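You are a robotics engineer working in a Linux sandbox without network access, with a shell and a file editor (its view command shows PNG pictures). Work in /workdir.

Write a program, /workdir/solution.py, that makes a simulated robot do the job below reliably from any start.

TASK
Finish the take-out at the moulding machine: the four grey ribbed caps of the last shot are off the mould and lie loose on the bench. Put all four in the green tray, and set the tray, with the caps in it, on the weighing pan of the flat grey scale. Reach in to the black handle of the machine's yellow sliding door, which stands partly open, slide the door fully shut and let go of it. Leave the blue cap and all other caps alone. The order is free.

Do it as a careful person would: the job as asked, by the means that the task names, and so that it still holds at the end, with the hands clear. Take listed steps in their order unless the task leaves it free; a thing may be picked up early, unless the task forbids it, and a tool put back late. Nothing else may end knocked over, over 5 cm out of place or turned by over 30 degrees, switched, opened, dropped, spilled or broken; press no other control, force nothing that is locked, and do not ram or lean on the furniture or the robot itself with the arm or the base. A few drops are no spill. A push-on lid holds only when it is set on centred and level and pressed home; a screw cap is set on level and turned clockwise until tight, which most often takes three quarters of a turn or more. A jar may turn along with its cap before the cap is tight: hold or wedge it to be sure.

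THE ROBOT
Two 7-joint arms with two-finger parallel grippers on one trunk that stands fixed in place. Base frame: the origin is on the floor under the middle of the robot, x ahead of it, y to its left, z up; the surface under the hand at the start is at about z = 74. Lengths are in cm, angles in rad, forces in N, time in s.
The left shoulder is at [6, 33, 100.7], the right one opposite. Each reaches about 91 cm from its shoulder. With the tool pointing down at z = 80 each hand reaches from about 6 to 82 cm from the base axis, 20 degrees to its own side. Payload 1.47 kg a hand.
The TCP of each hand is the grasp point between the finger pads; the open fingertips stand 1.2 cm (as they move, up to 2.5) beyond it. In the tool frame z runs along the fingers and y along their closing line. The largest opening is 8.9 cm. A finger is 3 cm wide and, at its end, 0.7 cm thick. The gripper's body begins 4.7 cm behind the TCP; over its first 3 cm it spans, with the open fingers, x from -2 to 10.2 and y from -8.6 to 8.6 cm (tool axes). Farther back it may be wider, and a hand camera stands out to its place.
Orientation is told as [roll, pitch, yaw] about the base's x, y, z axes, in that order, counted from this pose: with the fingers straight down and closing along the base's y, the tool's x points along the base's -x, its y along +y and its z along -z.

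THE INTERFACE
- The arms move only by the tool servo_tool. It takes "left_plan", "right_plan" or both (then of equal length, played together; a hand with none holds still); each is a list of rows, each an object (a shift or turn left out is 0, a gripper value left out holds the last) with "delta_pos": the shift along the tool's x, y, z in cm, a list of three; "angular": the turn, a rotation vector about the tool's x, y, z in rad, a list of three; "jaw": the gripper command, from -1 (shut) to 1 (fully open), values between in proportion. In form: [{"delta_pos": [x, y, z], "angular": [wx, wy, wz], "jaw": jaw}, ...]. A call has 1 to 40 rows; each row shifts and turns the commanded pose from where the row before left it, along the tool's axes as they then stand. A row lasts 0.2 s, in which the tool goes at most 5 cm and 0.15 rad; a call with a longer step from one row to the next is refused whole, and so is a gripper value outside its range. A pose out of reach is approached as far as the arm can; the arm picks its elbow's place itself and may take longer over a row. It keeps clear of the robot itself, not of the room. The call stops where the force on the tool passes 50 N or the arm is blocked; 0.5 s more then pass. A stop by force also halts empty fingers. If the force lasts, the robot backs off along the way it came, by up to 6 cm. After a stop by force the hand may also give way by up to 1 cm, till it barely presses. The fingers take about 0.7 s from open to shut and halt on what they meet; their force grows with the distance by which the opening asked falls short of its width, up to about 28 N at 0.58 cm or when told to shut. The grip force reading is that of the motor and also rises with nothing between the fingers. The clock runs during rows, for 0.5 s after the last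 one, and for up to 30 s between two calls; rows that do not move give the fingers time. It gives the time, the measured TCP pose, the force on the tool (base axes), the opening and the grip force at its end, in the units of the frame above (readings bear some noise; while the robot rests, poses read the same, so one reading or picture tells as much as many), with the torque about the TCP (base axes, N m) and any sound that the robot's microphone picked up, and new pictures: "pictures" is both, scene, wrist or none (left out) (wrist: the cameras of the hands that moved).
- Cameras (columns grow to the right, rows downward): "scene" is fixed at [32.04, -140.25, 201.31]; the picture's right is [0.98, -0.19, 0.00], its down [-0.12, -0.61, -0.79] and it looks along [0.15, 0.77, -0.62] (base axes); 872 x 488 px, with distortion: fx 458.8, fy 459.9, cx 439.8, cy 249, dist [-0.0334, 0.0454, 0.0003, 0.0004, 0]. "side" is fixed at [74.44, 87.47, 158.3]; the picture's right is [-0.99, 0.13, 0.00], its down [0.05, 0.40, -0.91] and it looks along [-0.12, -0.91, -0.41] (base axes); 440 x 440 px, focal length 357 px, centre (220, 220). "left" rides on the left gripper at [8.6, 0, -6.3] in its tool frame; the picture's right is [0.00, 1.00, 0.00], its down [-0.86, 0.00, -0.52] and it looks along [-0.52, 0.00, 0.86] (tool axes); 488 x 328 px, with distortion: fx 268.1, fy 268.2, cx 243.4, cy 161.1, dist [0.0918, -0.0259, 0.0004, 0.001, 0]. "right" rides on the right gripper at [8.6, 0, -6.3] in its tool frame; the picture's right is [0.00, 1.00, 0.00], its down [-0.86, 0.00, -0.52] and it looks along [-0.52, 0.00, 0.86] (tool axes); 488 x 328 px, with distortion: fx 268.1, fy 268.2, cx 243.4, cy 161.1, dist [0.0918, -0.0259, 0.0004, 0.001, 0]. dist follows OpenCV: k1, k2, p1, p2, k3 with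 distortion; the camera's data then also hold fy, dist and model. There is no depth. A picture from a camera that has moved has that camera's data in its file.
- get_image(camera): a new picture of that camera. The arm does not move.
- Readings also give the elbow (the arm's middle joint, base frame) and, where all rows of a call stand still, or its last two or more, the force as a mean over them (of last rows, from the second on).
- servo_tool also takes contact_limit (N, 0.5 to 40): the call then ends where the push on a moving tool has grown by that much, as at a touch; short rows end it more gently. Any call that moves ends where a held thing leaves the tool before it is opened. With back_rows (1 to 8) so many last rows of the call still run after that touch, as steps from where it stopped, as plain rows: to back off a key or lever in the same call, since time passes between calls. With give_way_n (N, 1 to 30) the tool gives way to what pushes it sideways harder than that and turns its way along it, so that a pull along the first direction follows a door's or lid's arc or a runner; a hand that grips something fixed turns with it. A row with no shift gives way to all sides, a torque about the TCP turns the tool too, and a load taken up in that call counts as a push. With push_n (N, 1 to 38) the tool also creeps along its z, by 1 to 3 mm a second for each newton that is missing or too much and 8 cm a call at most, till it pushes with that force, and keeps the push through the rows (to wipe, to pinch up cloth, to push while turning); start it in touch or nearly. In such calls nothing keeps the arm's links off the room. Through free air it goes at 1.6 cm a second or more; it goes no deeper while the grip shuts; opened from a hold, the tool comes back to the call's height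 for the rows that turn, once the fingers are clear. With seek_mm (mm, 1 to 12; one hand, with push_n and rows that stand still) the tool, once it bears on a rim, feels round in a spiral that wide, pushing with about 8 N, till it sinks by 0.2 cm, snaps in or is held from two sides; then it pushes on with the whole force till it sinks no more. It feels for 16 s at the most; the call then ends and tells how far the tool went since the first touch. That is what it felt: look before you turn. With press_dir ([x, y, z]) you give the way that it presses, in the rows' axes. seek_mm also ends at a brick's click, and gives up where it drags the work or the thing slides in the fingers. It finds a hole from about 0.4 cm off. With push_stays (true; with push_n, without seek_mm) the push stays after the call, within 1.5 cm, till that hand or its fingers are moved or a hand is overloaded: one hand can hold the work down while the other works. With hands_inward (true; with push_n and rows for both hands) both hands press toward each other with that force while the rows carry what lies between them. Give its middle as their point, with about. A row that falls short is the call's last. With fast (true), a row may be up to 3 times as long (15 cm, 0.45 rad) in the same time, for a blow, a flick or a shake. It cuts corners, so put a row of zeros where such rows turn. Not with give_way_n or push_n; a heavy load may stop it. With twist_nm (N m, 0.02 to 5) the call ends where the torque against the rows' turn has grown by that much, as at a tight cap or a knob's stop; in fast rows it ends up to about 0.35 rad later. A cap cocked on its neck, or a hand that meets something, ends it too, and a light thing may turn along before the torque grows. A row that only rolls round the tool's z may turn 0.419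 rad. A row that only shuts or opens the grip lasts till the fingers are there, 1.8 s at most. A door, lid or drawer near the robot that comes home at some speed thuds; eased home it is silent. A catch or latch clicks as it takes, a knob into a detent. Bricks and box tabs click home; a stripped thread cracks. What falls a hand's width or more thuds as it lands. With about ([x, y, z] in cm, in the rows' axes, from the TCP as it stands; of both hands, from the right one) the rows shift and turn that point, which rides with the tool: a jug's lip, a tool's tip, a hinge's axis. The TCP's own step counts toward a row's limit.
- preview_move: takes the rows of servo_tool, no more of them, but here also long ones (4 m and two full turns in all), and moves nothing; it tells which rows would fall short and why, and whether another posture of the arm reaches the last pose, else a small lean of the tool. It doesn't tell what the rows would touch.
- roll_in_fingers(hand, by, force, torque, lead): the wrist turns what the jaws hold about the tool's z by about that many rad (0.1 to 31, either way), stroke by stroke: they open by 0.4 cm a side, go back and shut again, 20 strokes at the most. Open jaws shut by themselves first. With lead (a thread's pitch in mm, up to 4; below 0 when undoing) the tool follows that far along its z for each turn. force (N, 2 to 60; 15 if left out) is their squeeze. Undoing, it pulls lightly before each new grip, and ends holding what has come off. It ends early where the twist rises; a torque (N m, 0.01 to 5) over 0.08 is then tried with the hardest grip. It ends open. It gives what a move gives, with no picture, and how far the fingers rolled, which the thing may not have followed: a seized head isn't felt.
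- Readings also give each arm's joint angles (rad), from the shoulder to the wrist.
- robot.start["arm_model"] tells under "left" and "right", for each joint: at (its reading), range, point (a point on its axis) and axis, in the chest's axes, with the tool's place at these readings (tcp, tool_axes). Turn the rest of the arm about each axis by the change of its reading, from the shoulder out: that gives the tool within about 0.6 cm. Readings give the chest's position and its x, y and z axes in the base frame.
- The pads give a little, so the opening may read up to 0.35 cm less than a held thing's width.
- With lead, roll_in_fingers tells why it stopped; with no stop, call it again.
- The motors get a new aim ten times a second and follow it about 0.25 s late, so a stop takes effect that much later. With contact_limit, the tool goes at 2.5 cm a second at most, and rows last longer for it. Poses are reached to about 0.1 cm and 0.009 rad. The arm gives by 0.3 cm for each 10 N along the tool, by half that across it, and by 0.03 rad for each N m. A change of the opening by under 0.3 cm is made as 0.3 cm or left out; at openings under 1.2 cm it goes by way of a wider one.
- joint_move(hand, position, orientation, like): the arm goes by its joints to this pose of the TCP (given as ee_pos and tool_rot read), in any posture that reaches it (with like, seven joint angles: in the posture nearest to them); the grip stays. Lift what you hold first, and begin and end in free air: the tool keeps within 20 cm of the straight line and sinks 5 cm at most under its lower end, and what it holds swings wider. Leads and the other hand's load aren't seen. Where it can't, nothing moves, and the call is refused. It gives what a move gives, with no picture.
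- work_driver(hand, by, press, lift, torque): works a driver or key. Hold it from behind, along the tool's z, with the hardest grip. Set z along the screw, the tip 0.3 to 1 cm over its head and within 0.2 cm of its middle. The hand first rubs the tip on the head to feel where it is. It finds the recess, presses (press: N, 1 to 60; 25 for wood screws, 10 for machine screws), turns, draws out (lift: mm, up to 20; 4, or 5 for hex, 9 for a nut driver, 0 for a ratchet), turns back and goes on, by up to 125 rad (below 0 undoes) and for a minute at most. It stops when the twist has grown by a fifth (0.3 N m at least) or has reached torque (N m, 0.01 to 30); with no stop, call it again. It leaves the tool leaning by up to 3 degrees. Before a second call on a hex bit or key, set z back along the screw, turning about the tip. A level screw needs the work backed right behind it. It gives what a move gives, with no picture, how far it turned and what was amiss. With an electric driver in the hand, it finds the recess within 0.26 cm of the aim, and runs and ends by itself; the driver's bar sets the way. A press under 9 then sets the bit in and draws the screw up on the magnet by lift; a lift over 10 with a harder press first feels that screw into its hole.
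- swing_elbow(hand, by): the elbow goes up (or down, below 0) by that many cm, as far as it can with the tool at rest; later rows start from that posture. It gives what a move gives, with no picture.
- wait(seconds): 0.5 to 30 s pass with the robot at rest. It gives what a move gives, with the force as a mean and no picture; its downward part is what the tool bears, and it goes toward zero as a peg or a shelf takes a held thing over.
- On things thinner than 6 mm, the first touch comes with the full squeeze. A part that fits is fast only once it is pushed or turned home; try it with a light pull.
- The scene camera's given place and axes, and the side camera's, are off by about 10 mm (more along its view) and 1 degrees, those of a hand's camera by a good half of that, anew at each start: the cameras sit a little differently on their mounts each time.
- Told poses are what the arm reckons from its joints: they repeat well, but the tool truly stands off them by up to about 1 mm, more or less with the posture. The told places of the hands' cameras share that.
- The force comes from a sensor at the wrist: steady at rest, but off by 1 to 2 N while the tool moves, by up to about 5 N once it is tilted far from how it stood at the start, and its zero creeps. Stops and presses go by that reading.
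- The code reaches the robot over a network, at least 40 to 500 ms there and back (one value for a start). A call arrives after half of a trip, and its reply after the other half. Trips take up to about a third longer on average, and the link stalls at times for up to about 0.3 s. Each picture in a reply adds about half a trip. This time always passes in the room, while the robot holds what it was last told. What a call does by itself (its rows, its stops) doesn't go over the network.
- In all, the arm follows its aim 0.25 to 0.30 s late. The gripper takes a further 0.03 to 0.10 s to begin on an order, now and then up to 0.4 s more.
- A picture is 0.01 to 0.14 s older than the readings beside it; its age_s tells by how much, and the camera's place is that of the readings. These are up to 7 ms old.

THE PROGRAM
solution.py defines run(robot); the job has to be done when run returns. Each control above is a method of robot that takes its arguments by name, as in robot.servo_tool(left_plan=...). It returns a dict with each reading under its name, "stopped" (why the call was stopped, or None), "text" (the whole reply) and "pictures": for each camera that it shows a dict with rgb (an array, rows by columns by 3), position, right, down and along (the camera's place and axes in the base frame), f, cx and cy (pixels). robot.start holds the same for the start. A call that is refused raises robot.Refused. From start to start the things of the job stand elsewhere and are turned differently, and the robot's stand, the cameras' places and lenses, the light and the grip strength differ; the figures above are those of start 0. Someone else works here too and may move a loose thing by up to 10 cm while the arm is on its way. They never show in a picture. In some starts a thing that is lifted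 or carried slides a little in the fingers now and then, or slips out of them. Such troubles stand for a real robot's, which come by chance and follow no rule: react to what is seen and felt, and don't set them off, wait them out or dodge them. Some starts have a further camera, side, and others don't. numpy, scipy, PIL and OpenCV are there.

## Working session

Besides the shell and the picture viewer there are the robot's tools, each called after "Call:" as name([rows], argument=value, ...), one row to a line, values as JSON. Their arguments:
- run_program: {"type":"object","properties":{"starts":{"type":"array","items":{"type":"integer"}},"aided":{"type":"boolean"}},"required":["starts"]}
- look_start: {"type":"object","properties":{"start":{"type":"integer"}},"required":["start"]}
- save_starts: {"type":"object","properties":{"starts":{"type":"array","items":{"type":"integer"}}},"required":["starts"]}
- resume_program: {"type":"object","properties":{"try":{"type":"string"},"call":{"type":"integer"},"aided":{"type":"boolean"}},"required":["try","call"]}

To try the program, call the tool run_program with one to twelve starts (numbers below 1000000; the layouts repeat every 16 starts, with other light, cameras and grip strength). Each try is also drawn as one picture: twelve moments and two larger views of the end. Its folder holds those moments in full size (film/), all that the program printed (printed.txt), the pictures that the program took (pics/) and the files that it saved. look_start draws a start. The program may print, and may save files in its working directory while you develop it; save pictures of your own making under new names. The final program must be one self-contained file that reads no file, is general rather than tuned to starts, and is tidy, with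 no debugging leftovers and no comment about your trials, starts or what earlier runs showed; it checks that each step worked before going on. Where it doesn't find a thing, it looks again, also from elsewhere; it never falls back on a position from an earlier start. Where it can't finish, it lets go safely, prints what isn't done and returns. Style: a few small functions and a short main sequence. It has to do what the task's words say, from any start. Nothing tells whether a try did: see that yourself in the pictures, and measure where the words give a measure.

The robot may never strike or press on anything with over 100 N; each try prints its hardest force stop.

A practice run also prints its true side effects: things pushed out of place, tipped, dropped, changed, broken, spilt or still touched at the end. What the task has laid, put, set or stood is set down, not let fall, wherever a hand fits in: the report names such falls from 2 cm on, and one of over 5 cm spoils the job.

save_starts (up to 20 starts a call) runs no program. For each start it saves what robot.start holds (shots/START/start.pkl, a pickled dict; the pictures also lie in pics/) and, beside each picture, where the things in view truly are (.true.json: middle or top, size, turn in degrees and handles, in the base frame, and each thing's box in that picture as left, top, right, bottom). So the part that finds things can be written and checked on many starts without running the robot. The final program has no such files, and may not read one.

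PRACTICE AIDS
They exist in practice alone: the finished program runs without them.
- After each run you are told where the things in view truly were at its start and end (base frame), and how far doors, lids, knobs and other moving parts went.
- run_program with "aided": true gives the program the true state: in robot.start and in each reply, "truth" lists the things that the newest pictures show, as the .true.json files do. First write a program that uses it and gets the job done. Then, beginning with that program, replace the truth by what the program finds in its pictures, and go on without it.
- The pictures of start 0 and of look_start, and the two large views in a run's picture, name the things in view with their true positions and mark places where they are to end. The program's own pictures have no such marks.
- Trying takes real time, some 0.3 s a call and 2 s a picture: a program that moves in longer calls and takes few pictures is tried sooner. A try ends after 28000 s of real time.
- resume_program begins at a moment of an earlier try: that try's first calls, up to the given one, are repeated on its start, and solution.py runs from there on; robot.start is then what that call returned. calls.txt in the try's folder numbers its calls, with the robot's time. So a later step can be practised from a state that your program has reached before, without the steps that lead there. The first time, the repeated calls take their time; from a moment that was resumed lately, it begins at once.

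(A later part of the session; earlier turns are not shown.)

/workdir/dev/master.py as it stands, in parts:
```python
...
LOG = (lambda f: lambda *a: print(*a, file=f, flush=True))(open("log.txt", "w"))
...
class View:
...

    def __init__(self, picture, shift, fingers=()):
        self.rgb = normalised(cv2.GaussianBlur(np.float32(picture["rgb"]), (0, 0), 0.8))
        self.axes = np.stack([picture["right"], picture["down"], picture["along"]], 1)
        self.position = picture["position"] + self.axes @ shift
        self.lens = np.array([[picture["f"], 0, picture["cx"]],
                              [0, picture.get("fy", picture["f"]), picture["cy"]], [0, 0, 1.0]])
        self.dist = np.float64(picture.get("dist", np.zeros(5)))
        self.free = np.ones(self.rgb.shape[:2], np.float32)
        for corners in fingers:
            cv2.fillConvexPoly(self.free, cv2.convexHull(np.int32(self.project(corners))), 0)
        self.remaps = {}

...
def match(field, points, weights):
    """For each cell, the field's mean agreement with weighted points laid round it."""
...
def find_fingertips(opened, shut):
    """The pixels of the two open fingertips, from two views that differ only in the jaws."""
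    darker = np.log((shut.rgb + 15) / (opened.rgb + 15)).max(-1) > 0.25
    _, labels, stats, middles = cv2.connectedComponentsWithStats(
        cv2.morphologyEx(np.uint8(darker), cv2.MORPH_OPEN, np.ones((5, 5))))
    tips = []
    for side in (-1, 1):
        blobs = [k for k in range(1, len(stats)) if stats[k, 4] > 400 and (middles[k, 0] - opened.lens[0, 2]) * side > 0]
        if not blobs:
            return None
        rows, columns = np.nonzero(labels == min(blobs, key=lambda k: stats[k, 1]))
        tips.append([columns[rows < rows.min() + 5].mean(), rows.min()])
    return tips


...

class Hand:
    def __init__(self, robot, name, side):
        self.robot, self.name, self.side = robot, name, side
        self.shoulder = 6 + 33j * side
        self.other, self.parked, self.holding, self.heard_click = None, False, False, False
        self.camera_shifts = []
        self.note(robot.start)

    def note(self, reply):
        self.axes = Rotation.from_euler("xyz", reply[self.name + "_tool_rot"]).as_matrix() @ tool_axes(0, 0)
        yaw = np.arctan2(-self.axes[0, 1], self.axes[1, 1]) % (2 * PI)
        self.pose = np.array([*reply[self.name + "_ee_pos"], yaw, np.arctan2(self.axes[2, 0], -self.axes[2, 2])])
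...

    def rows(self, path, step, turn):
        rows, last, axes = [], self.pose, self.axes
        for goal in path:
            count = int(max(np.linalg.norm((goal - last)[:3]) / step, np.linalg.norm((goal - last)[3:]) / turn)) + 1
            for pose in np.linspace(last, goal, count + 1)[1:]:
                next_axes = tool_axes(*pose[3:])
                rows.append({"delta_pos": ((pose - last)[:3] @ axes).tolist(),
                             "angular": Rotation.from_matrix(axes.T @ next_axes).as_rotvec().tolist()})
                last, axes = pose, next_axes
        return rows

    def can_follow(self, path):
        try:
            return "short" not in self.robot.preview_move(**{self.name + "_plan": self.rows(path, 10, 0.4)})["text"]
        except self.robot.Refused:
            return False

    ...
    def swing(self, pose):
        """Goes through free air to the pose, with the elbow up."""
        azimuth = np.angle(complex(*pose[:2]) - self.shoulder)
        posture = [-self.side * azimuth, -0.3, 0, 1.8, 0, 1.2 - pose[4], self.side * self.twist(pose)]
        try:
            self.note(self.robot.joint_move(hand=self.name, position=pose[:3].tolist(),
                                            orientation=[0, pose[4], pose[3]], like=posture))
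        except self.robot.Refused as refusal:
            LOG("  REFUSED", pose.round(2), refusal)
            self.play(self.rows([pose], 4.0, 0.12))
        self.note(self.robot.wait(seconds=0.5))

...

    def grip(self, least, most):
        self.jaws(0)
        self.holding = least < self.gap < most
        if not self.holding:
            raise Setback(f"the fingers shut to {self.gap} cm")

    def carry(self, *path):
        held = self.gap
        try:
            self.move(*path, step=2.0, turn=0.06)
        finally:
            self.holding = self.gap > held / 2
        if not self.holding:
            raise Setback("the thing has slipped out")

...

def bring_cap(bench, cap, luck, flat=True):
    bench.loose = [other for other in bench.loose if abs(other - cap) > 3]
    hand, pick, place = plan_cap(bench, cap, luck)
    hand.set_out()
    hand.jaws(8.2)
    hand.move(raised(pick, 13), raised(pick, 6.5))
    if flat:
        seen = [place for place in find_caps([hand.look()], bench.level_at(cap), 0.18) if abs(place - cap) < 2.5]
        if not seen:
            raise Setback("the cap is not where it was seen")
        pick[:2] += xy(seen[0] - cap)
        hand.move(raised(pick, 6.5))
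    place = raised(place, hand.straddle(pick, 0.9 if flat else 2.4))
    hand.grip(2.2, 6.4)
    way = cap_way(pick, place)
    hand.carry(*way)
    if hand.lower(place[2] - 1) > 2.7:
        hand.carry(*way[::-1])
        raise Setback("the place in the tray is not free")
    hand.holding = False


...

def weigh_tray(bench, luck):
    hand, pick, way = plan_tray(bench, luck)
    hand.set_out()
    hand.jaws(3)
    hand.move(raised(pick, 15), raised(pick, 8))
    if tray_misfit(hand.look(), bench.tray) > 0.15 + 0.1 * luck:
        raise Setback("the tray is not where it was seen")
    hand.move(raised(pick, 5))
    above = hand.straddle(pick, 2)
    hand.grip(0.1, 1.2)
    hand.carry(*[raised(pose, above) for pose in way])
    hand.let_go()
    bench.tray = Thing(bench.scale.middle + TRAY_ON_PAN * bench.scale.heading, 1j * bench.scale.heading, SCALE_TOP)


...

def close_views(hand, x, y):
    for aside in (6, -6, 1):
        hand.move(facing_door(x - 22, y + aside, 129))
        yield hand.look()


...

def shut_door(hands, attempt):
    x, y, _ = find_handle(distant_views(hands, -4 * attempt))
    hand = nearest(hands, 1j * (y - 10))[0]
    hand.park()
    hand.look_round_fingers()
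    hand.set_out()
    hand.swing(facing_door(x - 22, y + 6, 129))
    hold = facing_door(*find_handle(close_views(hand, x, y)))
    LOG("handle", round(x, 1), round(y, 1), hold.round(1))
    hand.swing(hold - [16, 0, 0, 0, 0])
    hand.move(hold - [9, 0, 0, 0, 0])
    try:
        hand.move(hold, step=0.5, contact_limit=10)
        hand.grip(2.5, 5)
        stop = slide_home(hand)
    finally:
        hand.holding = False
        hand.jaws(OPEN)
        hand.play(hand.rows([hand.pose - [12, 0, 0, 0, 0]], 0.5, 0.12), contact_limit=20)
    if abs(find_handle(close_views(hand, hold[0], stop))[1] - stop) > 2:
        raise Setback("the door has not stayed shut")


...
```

View /workdir/dev/z1.png

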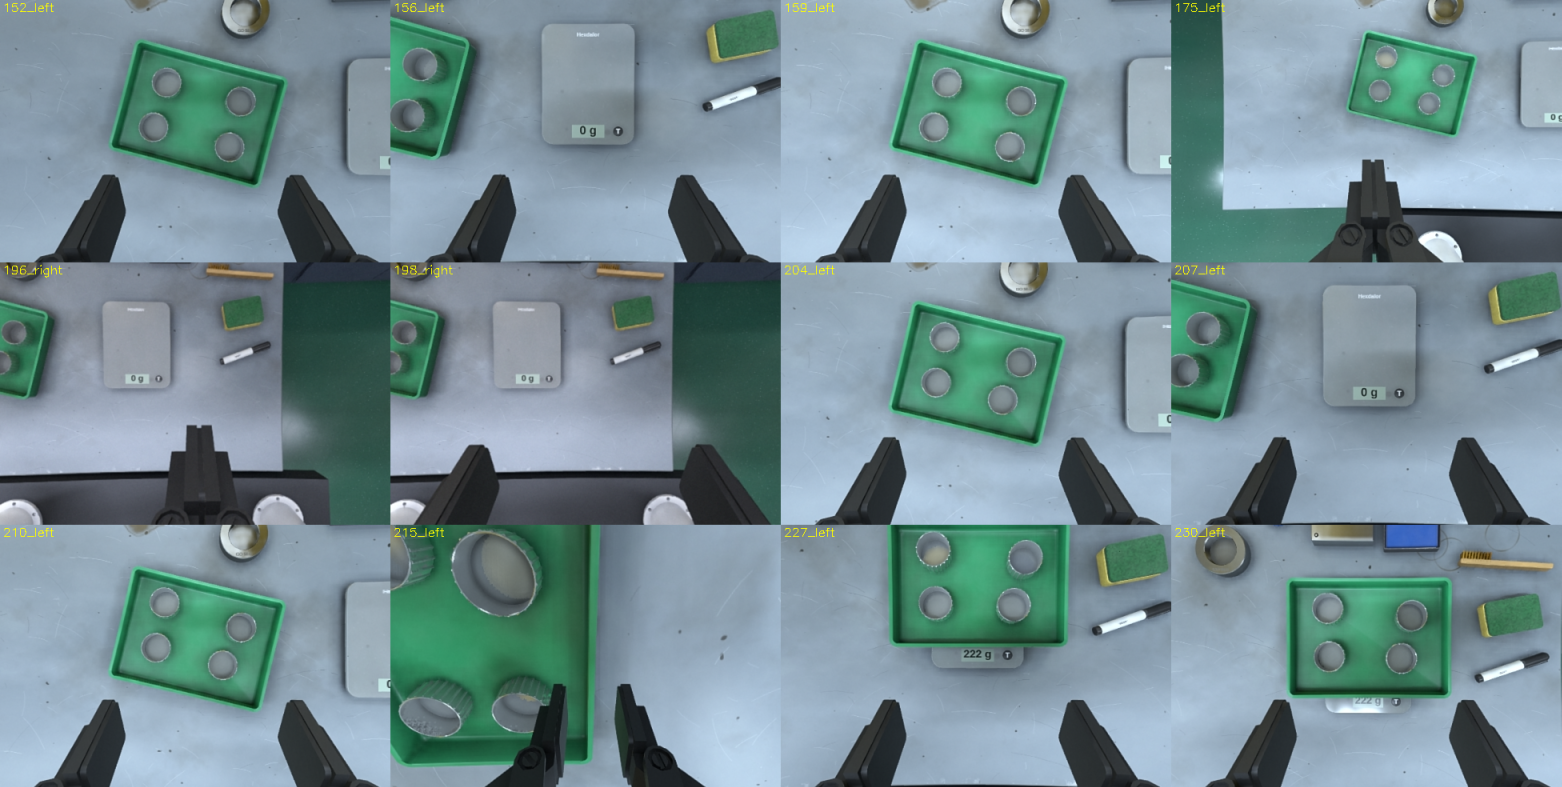

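```bash
cd /workdir && cat > dev/final.py <<'E'
import re,ast
s=open('/workdir/dev/master.py').read()
s='\n'.join(l for l in s.split('\n') if not re.match(r'\s*LOG\b',l))
s=s.replace('except self.robot.Refused as refusal:','except self.robot.Refused:')
assert 'LOG' not in s and 'open(' not in s
tree=ast.parse(s)
open('/workdir/solution.py','w').write(s)
names=[n.id for n in ast.walk(tree) if isinstance(n,ast.Name)]+[n.attr for n in ast.walk(tree) if isinstance(n,ast.Attribute)]
for n in ast.walk(tree):
    if isinstance(n,(ast.FunctionDef,ast.ClassDef)) and n.name not in names and n.name not in('run','__init__'): print('unused',n.name)
    if isinstance(n,ast.FunctionDef):
        st=[x.id for x in ast.walk(n) if isinstance(x,ast.Name) and isinstance(x.ctx,ast.Store)]+[a.arg for a in n.args.args]
        ld=[x.id for x in ast.walk(n) if isinstance(x,ast.Name) and isinstance(x.ctx,ast.Load)]
        u={x for x in st if x not in ld and x not in('_','self')}
        if u: print('unused local',n.name,u)
for n in tree.body:
    if isinstance(n,ast.Assign):
        for x in ast.walk(n.targets[0]):
            if isinstance(x,ast.Name) and names.count(x.id)<2: print('unused const',x.id)
print(len(s.split('\n')),'lines; long:',[(i+1,len(l)) for i,l in enumerate(s.split('\n')) if len(l)>120])
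E
python3 dev/final.py && grep -n "#\|\"\"\"" solution.py | cut -c1-150
```

```text
unused local plan_cap {'cost'}
833 lines; long: [(289, 121)]
1:"""Shut the machine's door, put the four grey caps in the green tray and set the tray on the scale.
5:"""
20:PAN, DISPLAY, TARE_KEY = 1.8, -8.6, -8.6 - 5.5j  # in the scale's axes
21:TRAY_ON_PAN = 3.6  # the tray's middle in the scale's axes: over the pan and clear of the tare key
24:OPEN_TIPS = np.array([[1.37, -4.8, 1.25], [1.37, 4.8, 1.25]])  # the edges that the hand camera sees
25:LOOK_DOWN = 0.545  # the lean at which the hand camera looks straight down
29:Thing = namedtuple("Thing", "middle heading level")  # heading has length 1; level is the height of its foot
33:    """A step did not go as planned."""
36:# ---------------------------------------------------------------- geometry
51:    """How far the fingertips stand beyond the TCP."""
56:    """Points and outward normals, one per millimetre."""
62:    """Points and outward normals, one per millimetre, without the rounded corners."""
74:    """For each cell of GRID, how far inside the region it lies."""
79:    """The places on GRID where the scores peak, the highest first and a cap's width apart."""
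88:# ---------------------------------------------------------------- seeing
91:    """The picture at a standard brightness, with its bright and pale parts made neutral."""
99:    """A hand camera's picture; shift is the error of the camera's told place, in its own axes."""
125:        """Where the cells of GRID at height z lie in the picture."""
131:        """The cells of GRID at height z that lie in the picture with all that is within the radius."""
136:        """The image laid on GRID at height z; zero where the camera sees nothing of it."""
142:        """Edges on GRID at height z: the size (0 to 1) is the strength, the angle twice the normal's."""
150:        """On GRID at height z: the share of fine lines, which leaves out soft shadows."""
155:        """On GRID at height z: 1 where it is green, -1 where it is not."""
160:        """On GRID at height z: -1 where it is green, blue or dark, 1 elsewhere."""
166:    """One layer of several views, each place taken mostly from the nearest camera that sees it."""
172:    """For each cell, the field's mean agreement with weighted points laid round it."""
181:    """The best score, middle and heading of pattern(heading), for turns up to sweep degrees.
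184:    """
201:    """Green just inside the rim, and none just outside."""
208:    """The edges of the body, the display and the tare key."""
220:    """The tray, on the bench or on the scale."""
228:    """The share of the tray's outline in view along which the green does not end where it should."""
238:    """The scale, which the tray may partly hide, or None if too little of it shows."""
245:    """How well each quarter of a ring fits round each cell."""
252:    """Grey caps that stand at this level, the clearest first: a rim, a foot, and no wider ring."""
264:    """The caps in the tray: as many as it takes to cover the gaps in its green."""
274:    """Caps that may lean or stand on their side: patches of fine lines that are no wider than a cap."""
283:    """The pixels of the two open fingertips, from two views that differ only in the jaws."""
298:    """The point nearest to all the lines that run through points along unit rays."""
304:    """The ray to the grip of the handle, which is the tall dark island in the yellow door, or None."""
318:    """The handle's place from the first two of the views that show it; the bar is upright."""
332:# ---------------------------------------------------------------- moving
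351:        """How far the wrist is turned from the middle of its range."""
355:        """A cost for how awkward a low pose is; infinite if it is clearly out of reach."""
379:        """Runs the rows up to the first stop and gives the last reply."""
387:        """Only one hand at a time is away from its parking place."""
399:        """Goes through free air to the pose, with the elbow up."""
433:        """Goes gently down to height z or to a touch, and gives what is left of the way."""
438:        """Lowers the open fingers to the pose, and gives how far above it they have had to stay."""
447:        """Sets down whatever is held where it is, and rises clear of the bench."""
456:        """A picture, and the corners of the fingers that hide part of it."""
470:        """Views with shut and with open jaws; the fingertips in them tell where the camera truly is."""
492:    """The hands, the one whose shoulder is nearer to the place first."""
497:    """The pose that holds the hand camera this high over a place, looking straight down."""
503:    """The pose in which the pads are at a place, with the fingertips just above the level."""
510:    """A cost for obstacles near the fingers, which sweep from inner to outer on both sides of a place."""
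515:# ---------------------------------------------------------------- the bench
518:    """What is known of the tray, the scale, the caps and the clutter round them."""
532:        """Looks over the whole bench, from somewhat different places at each attempt."""
558:        """Looks down into the tray, following it if it is not where it was."""
569:        """Looks down on the scale's display; only a tray that stands on the scale can hide it."""
577:        """Whether nothing but a cap can be at this place, and it has not been tried too often."""
583:        """A search tree of the outlines of what is known to lie on the bench, but for one thing."""
595:# ---------------------------------------------------------------- the caps
598:    """Places in the tray with their costs: the corners leave room to hold the tray, and the far ones go first."""
608:    """The ways to hold a cap at one of the spots as (cost, pose), the best first."""
619:    """A hand, and the poses in which it takes the cap up and sets it down level."""
634:    """The way between two holds, low but clear of the tray's wall."""
662:    """Looks closely round a place, and if a cap is there, brings it however it lies."""
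673:    """Brings the caps to the tray. One that is lost is sought at once, for it may stand in the others' way."""
683:# ---------------------------------------------------------------- the tray
686:    """The pose that holds the tray's wall at grip (in the tray's axes), and the way to the pan.
689:    """
700:    """A hand, the pose in which it takes the tray up, and its way to the pan."""
733:# ---------------------------------------------------------------- the door
740:    """Views along the machine's front, each taken only when it is asked for."""
752:    """Slides the held door slowly to the right, till it has clicked and stands at its stop."""
786:# ---------------------------------------------------------------- the job
789:    """Runs a step and tells whether it worked; either way it ends with the hands empty and clear."""
802:    """One attempt at the work on the bench; the later it is, the more luck has a say in the choice of holds."""
```

```bash
cd /workdir && python3 - <<'E'
s=open('dev/final.py').read()
s=s.replace("assert 'LOG' not in s","""s=s.replace('for cost, hand, pick, place in sorted(','for _, hand, pick, place in sorted(').replace('for cost, hand, pick, way in sorted(','for _, hand, pick, way in sorted(')
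assert 'LOG' not in s""")
open('dev/final.py','w').write(s)
m=open('dev/master.py').read()
def rep(a,b):
    global m
    assert m.count(a)==1,a
    m=m.replace(a,b)
rep('''        blobs = [k for k in range(1, len(stats)) if stats[k, 4] > 400 and (middles[k, 0] - opened.lens[0, 2]) * side > 0]
''','''        blobs = [k for k in range(1, len(stats))
                 if stats[k, 4] > 400 and (middles[k, 0] - opened.lens[0, 2]) * side > 0]
''')
rep('''def bring_cap(bench, cap, luck, flat=True):
''','''def bring_cap(bench, cap, luck, flat=True):
    """Takes a cap from above and sets it down in the tray; one that lies flat is first looked at from close by."""
''')
rep('''def weigh_tray(bench, luck):
''','''def weigh_tray(bench, luck):
    """Takes the tray by a long wall and sets it down on the pan."""
''')
rep('''def shut_door(hands, attempt):
''','''def shut_door(hands, attempt):
    """Finds the handle, slides the door home by it, lets go and looks whether the door has stayed."""
''')
rep('''def close_views(hand, x, y):
''','''def close_views(hand, x, y):
    """Views of the handle from either side."""
''')
rep('''class Hand:
''','''class Hand:
    """One arm with its gripper and camera; side is 1 for the left and -1 for the right."""

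''')
rep('''    def rows(self, path, step, turn):
''','''    def rows(self, path, step, turn):
        """The rows for servo_tool that lead through the poses of a path, by at most step and turn a row."""
''')
rep('''    def grip(self, least, most):
''','''    def grip(self, least, most):
        """Shuts the fingers and checks the width of what they hold."""
''')
rep('''    def carry(self, *path):
''','''    def carry(self, *path):
        """Moves slowly and checks that the thing is still held."""
''')
open('dev/master.py','w').write(m)
E
python3 dev/final.py && python3 -c "
import sys; sys.path.insert(0,'/workdir'); import solution; print('imports fine')" && sed -n '596,690p;790,850p' solution.py; rm -rf __pycache__; md5sum solution.py
```

```text
843 lines; long: []
imports fine
        pan, key = (self.scale.middle + self.scale.heading * part for part in (PAN, TARE_KEY))
        return (self.tray.level == SCALE_TOP and abs(self.tray.middle - pan) < 3.5
                and not within(self.tray, TRAY_SIZE, key, -0.9))


# ---------------------------------------------------------------- the caps

def free_spots(bench, cap):
    """Places in the tray with their costs: the corners leave room to hold the tray, and the far ones go first."""
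    local = np.array([complex(u, v) for u, v in product(np.arange(-9.5, 10), np.arange(-5.5, 6))])
    spots = bench.tray.middle + bench.tray.heading * local
    nearness = abs(spots - cap).max() - abs(spots - cap)
    costs = 0.5 * abs(abs(local.real) + 1j * abs(local.imag) - (7.5 + 4.5j)) + 0.05 * nearness
    free = [(cost, spot) for cost, spot in zip(costs, spots) if all(abs(spot - other) > 7.3 for other in bench.in_tray)]
    return sorted(free, key=lambda option: option[0])


def cap_holds(hand, obstacles, spots, level, lean, luck):
    """The ways to hold a cap at one of the spots as (cost, pose), the best first."""
    holds = []
    for (cost, spot), yaw in product(spots, np.arange(0.3, 6.1, 0.2)):
        pose = hold_pose(spot, level, 2 * CAP_RADIUS, yaw, lean)
        cost += hand.strain(pose) + np.random.uniform(0, luck)
        if cost < np.inf:
            holds.append((cost + crowding(obstacles, spot, yaw, 1.5, 5.2), pose))
    return sorted(holds, key=lambda hold: hold[0])


def plan_cap(bench, cap, luck):
    """A hand, and the poses in which it takes the cap up and sets it down level."""
    obstacles, spots = bench.obstacles(), free_spots(bench, cap)
    plans = []
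    for rank, hand in enumerate(bench.hands_by_distance()):
        for lean in (0, -0.25, 0.25, 0.45):
            picks = cap_holds(hand, obstacles, [(0, cap)], bench.level_at(cap), lean, luck)[:6:2]
            places = cap_holds(hand, obstacles, spots[:60] if picks else [], bench.tray.level + TRAY_FLOOR, lean, luck)
            plans += [(a + b + 2 * rank, hand, pick, place) for (a, pick), (b, place) in product(picks, places[:12:4])]
    for _, hand, pick, place in sorted(plans, key=lambda plan: plan[0])[:25]:
        if hand.can_follow([raised(pick, 13), pick, *cap_way(pick, place), place, raised(place, 13)]):
            return hand, pick, place
    raise Setback("no way was found to bring the cap to the tray")


def cap_way(pick, place):
    """The way between two holds, low but clear of the tray's wall."""
    z = place[2] - TRAY_FLOOR + TRAY_HEIGHT + 1.1
    return [raised(pose, z - pose[2]) for pose in (pick, place)]


def bring_cap(bench, cap, luck, flat=True):
    """Takes a cap from above and sets it down in the tray; one that lies flat is first looked at from close by."""
    bench.loose = [other for other in bench.loose if abs(other - cap) > 3]
    hand, pick, place = plan_cap(bench, cap, luck)
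    hand.set_out()
    hand.jaws(8.2)
    hand.move(raised(pick, 13), raised(pick, 6.5))
    if flat:
        seen = [place for place in find_caps([hand.look()], bench.level_at(cap), 0.18) if abs(place - cap) < 2.5]
        if not seen:
            raise Setback("the cap is not where it was seen")
        pick[:2] += xy(seen[0] - cap)
        hand.move(raised(pick, 6.5))
    place = raised(place, hand.straddle(pick, 0.9 if flat else 2.4))
    hand.grip(2.2, 6.4)
    way = cap_way(pick, place)
    hand.carry(*way)
    if hand.lower(place[2] - 1) > 2.7:
        hand.carry(*way[::-1])
        raise Setback("the place in the tray is not free")
    hand.holding = False


def bring_stray(bench, place, luck):
    """Looks closely round a place, and if a cap is there, brings it however it lies."""
    for _ in range(2):
        view = nearest(bench.hands, place)[0].look_from(overlook(place, 28))
        strays = [cap for cap in find_strays(view, 0.22) if abs(cap - place) < 11 and bench.is_bare(cap)]
        if not strays:
            return
        place = min(strays, key=lambda cap: abs(cap - place))
    bring_cap(bench, place, luck, flat=False)


def fill_tray(bench, luck):
    """Brings the caps to the tray. One that is lost is sought at once, for it may stand in the others' way."""
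    suspects = list(bench.mishaps)
    while len(bench.in_tray) < CAP_COUNT and (suspects or bench.loose):
        step, place = (bring_stray, suspects.pop()) if suspects else (bring_cap, bench.loose[0])
        if not try_step(bench.hands, step, bench, place, luck + 0.3 * len(bench.mishaps)) and len(bench.mishaps) < 10:
            suspects += [complex(*hand.pose[:2]) for hand in bench.hands if not hand.parked]
            bench.mishaps += suspects[-1:]
        bench.inspect_tray()


# ---------------------------------------------------------------- the tray
        hand.jaws(OPEN)
        hand.play(hand.rows([hand.pose - [12, 0, 0, 0, 0]], 0.5, 0.12), contact_limit=20)
    if abs(find_handle(close_views(hand, hold[0], stop))[1] - stop) > 2:
        raise Setback("the door has not stayed shut")


# ---------------------------------------------------------------- the job

def try_step(hands, step, *arguments):
    """Runs a step and tells whether it worked; either way it ends with the hands empty and clear."""
    try:
        step(*arguments)
        return True
    except (Setback, hands[0].robot.Refused) as setback:
        print(f"{step.__name__}: {setback}")
        return False
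    finally:
        for hand in hands:
            hand.let_go()


def clear_bench(bench, attempt, last):
    """One attempt at the work on the bench; the later it is, the more luck has a say in the choice of holds."""
    luck = 0.7 * attempt
    bench.survey(attempt)
    bench.inspect_tray()
    fill_tray(bench, luck)
    if len(bench.in_tray) < CAP_COUNT and not last:
        raise Setback("not all caps are in the tray yet")
    if not bench.tray_is_on_pan():
        bench.inspect_scale()
        bench.inspect_tray()
        weigh_tray(bench, luck)
        bench.inspect_scale()
        bench.inspect_tray()
    if len(bench.in_tray) < CAP_COUNT or not bench.tray_is_on_pan():
        raise Setback("the tray is not yet on the pan with all caps")


def run(robot):
    left, right = hands = Hand(robot, "left", 1), Hand(robot, "right", -1)
    left.other, right.other = right, left
    bench = Bench(hands)
    for hand in hands:
        hand.park()
    door_done = any(try_step(hands, shut_door, hands, attempt) for attempt in range(4))
    bench_done = any(try_step(hands, clear_bench, bench, attempt, attempt >= 5) for attempt in range(9))
    for hand in hands:
        hand.park()
    if not door_done:
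        print("Not done: the door is not known to be shut.")
    if not bench_done:
        print("Not done: the tray with all four caps is not known to be on the pan.")
36c0948e07e41d0d62a6a7f1a5170a4f  solution.py
```

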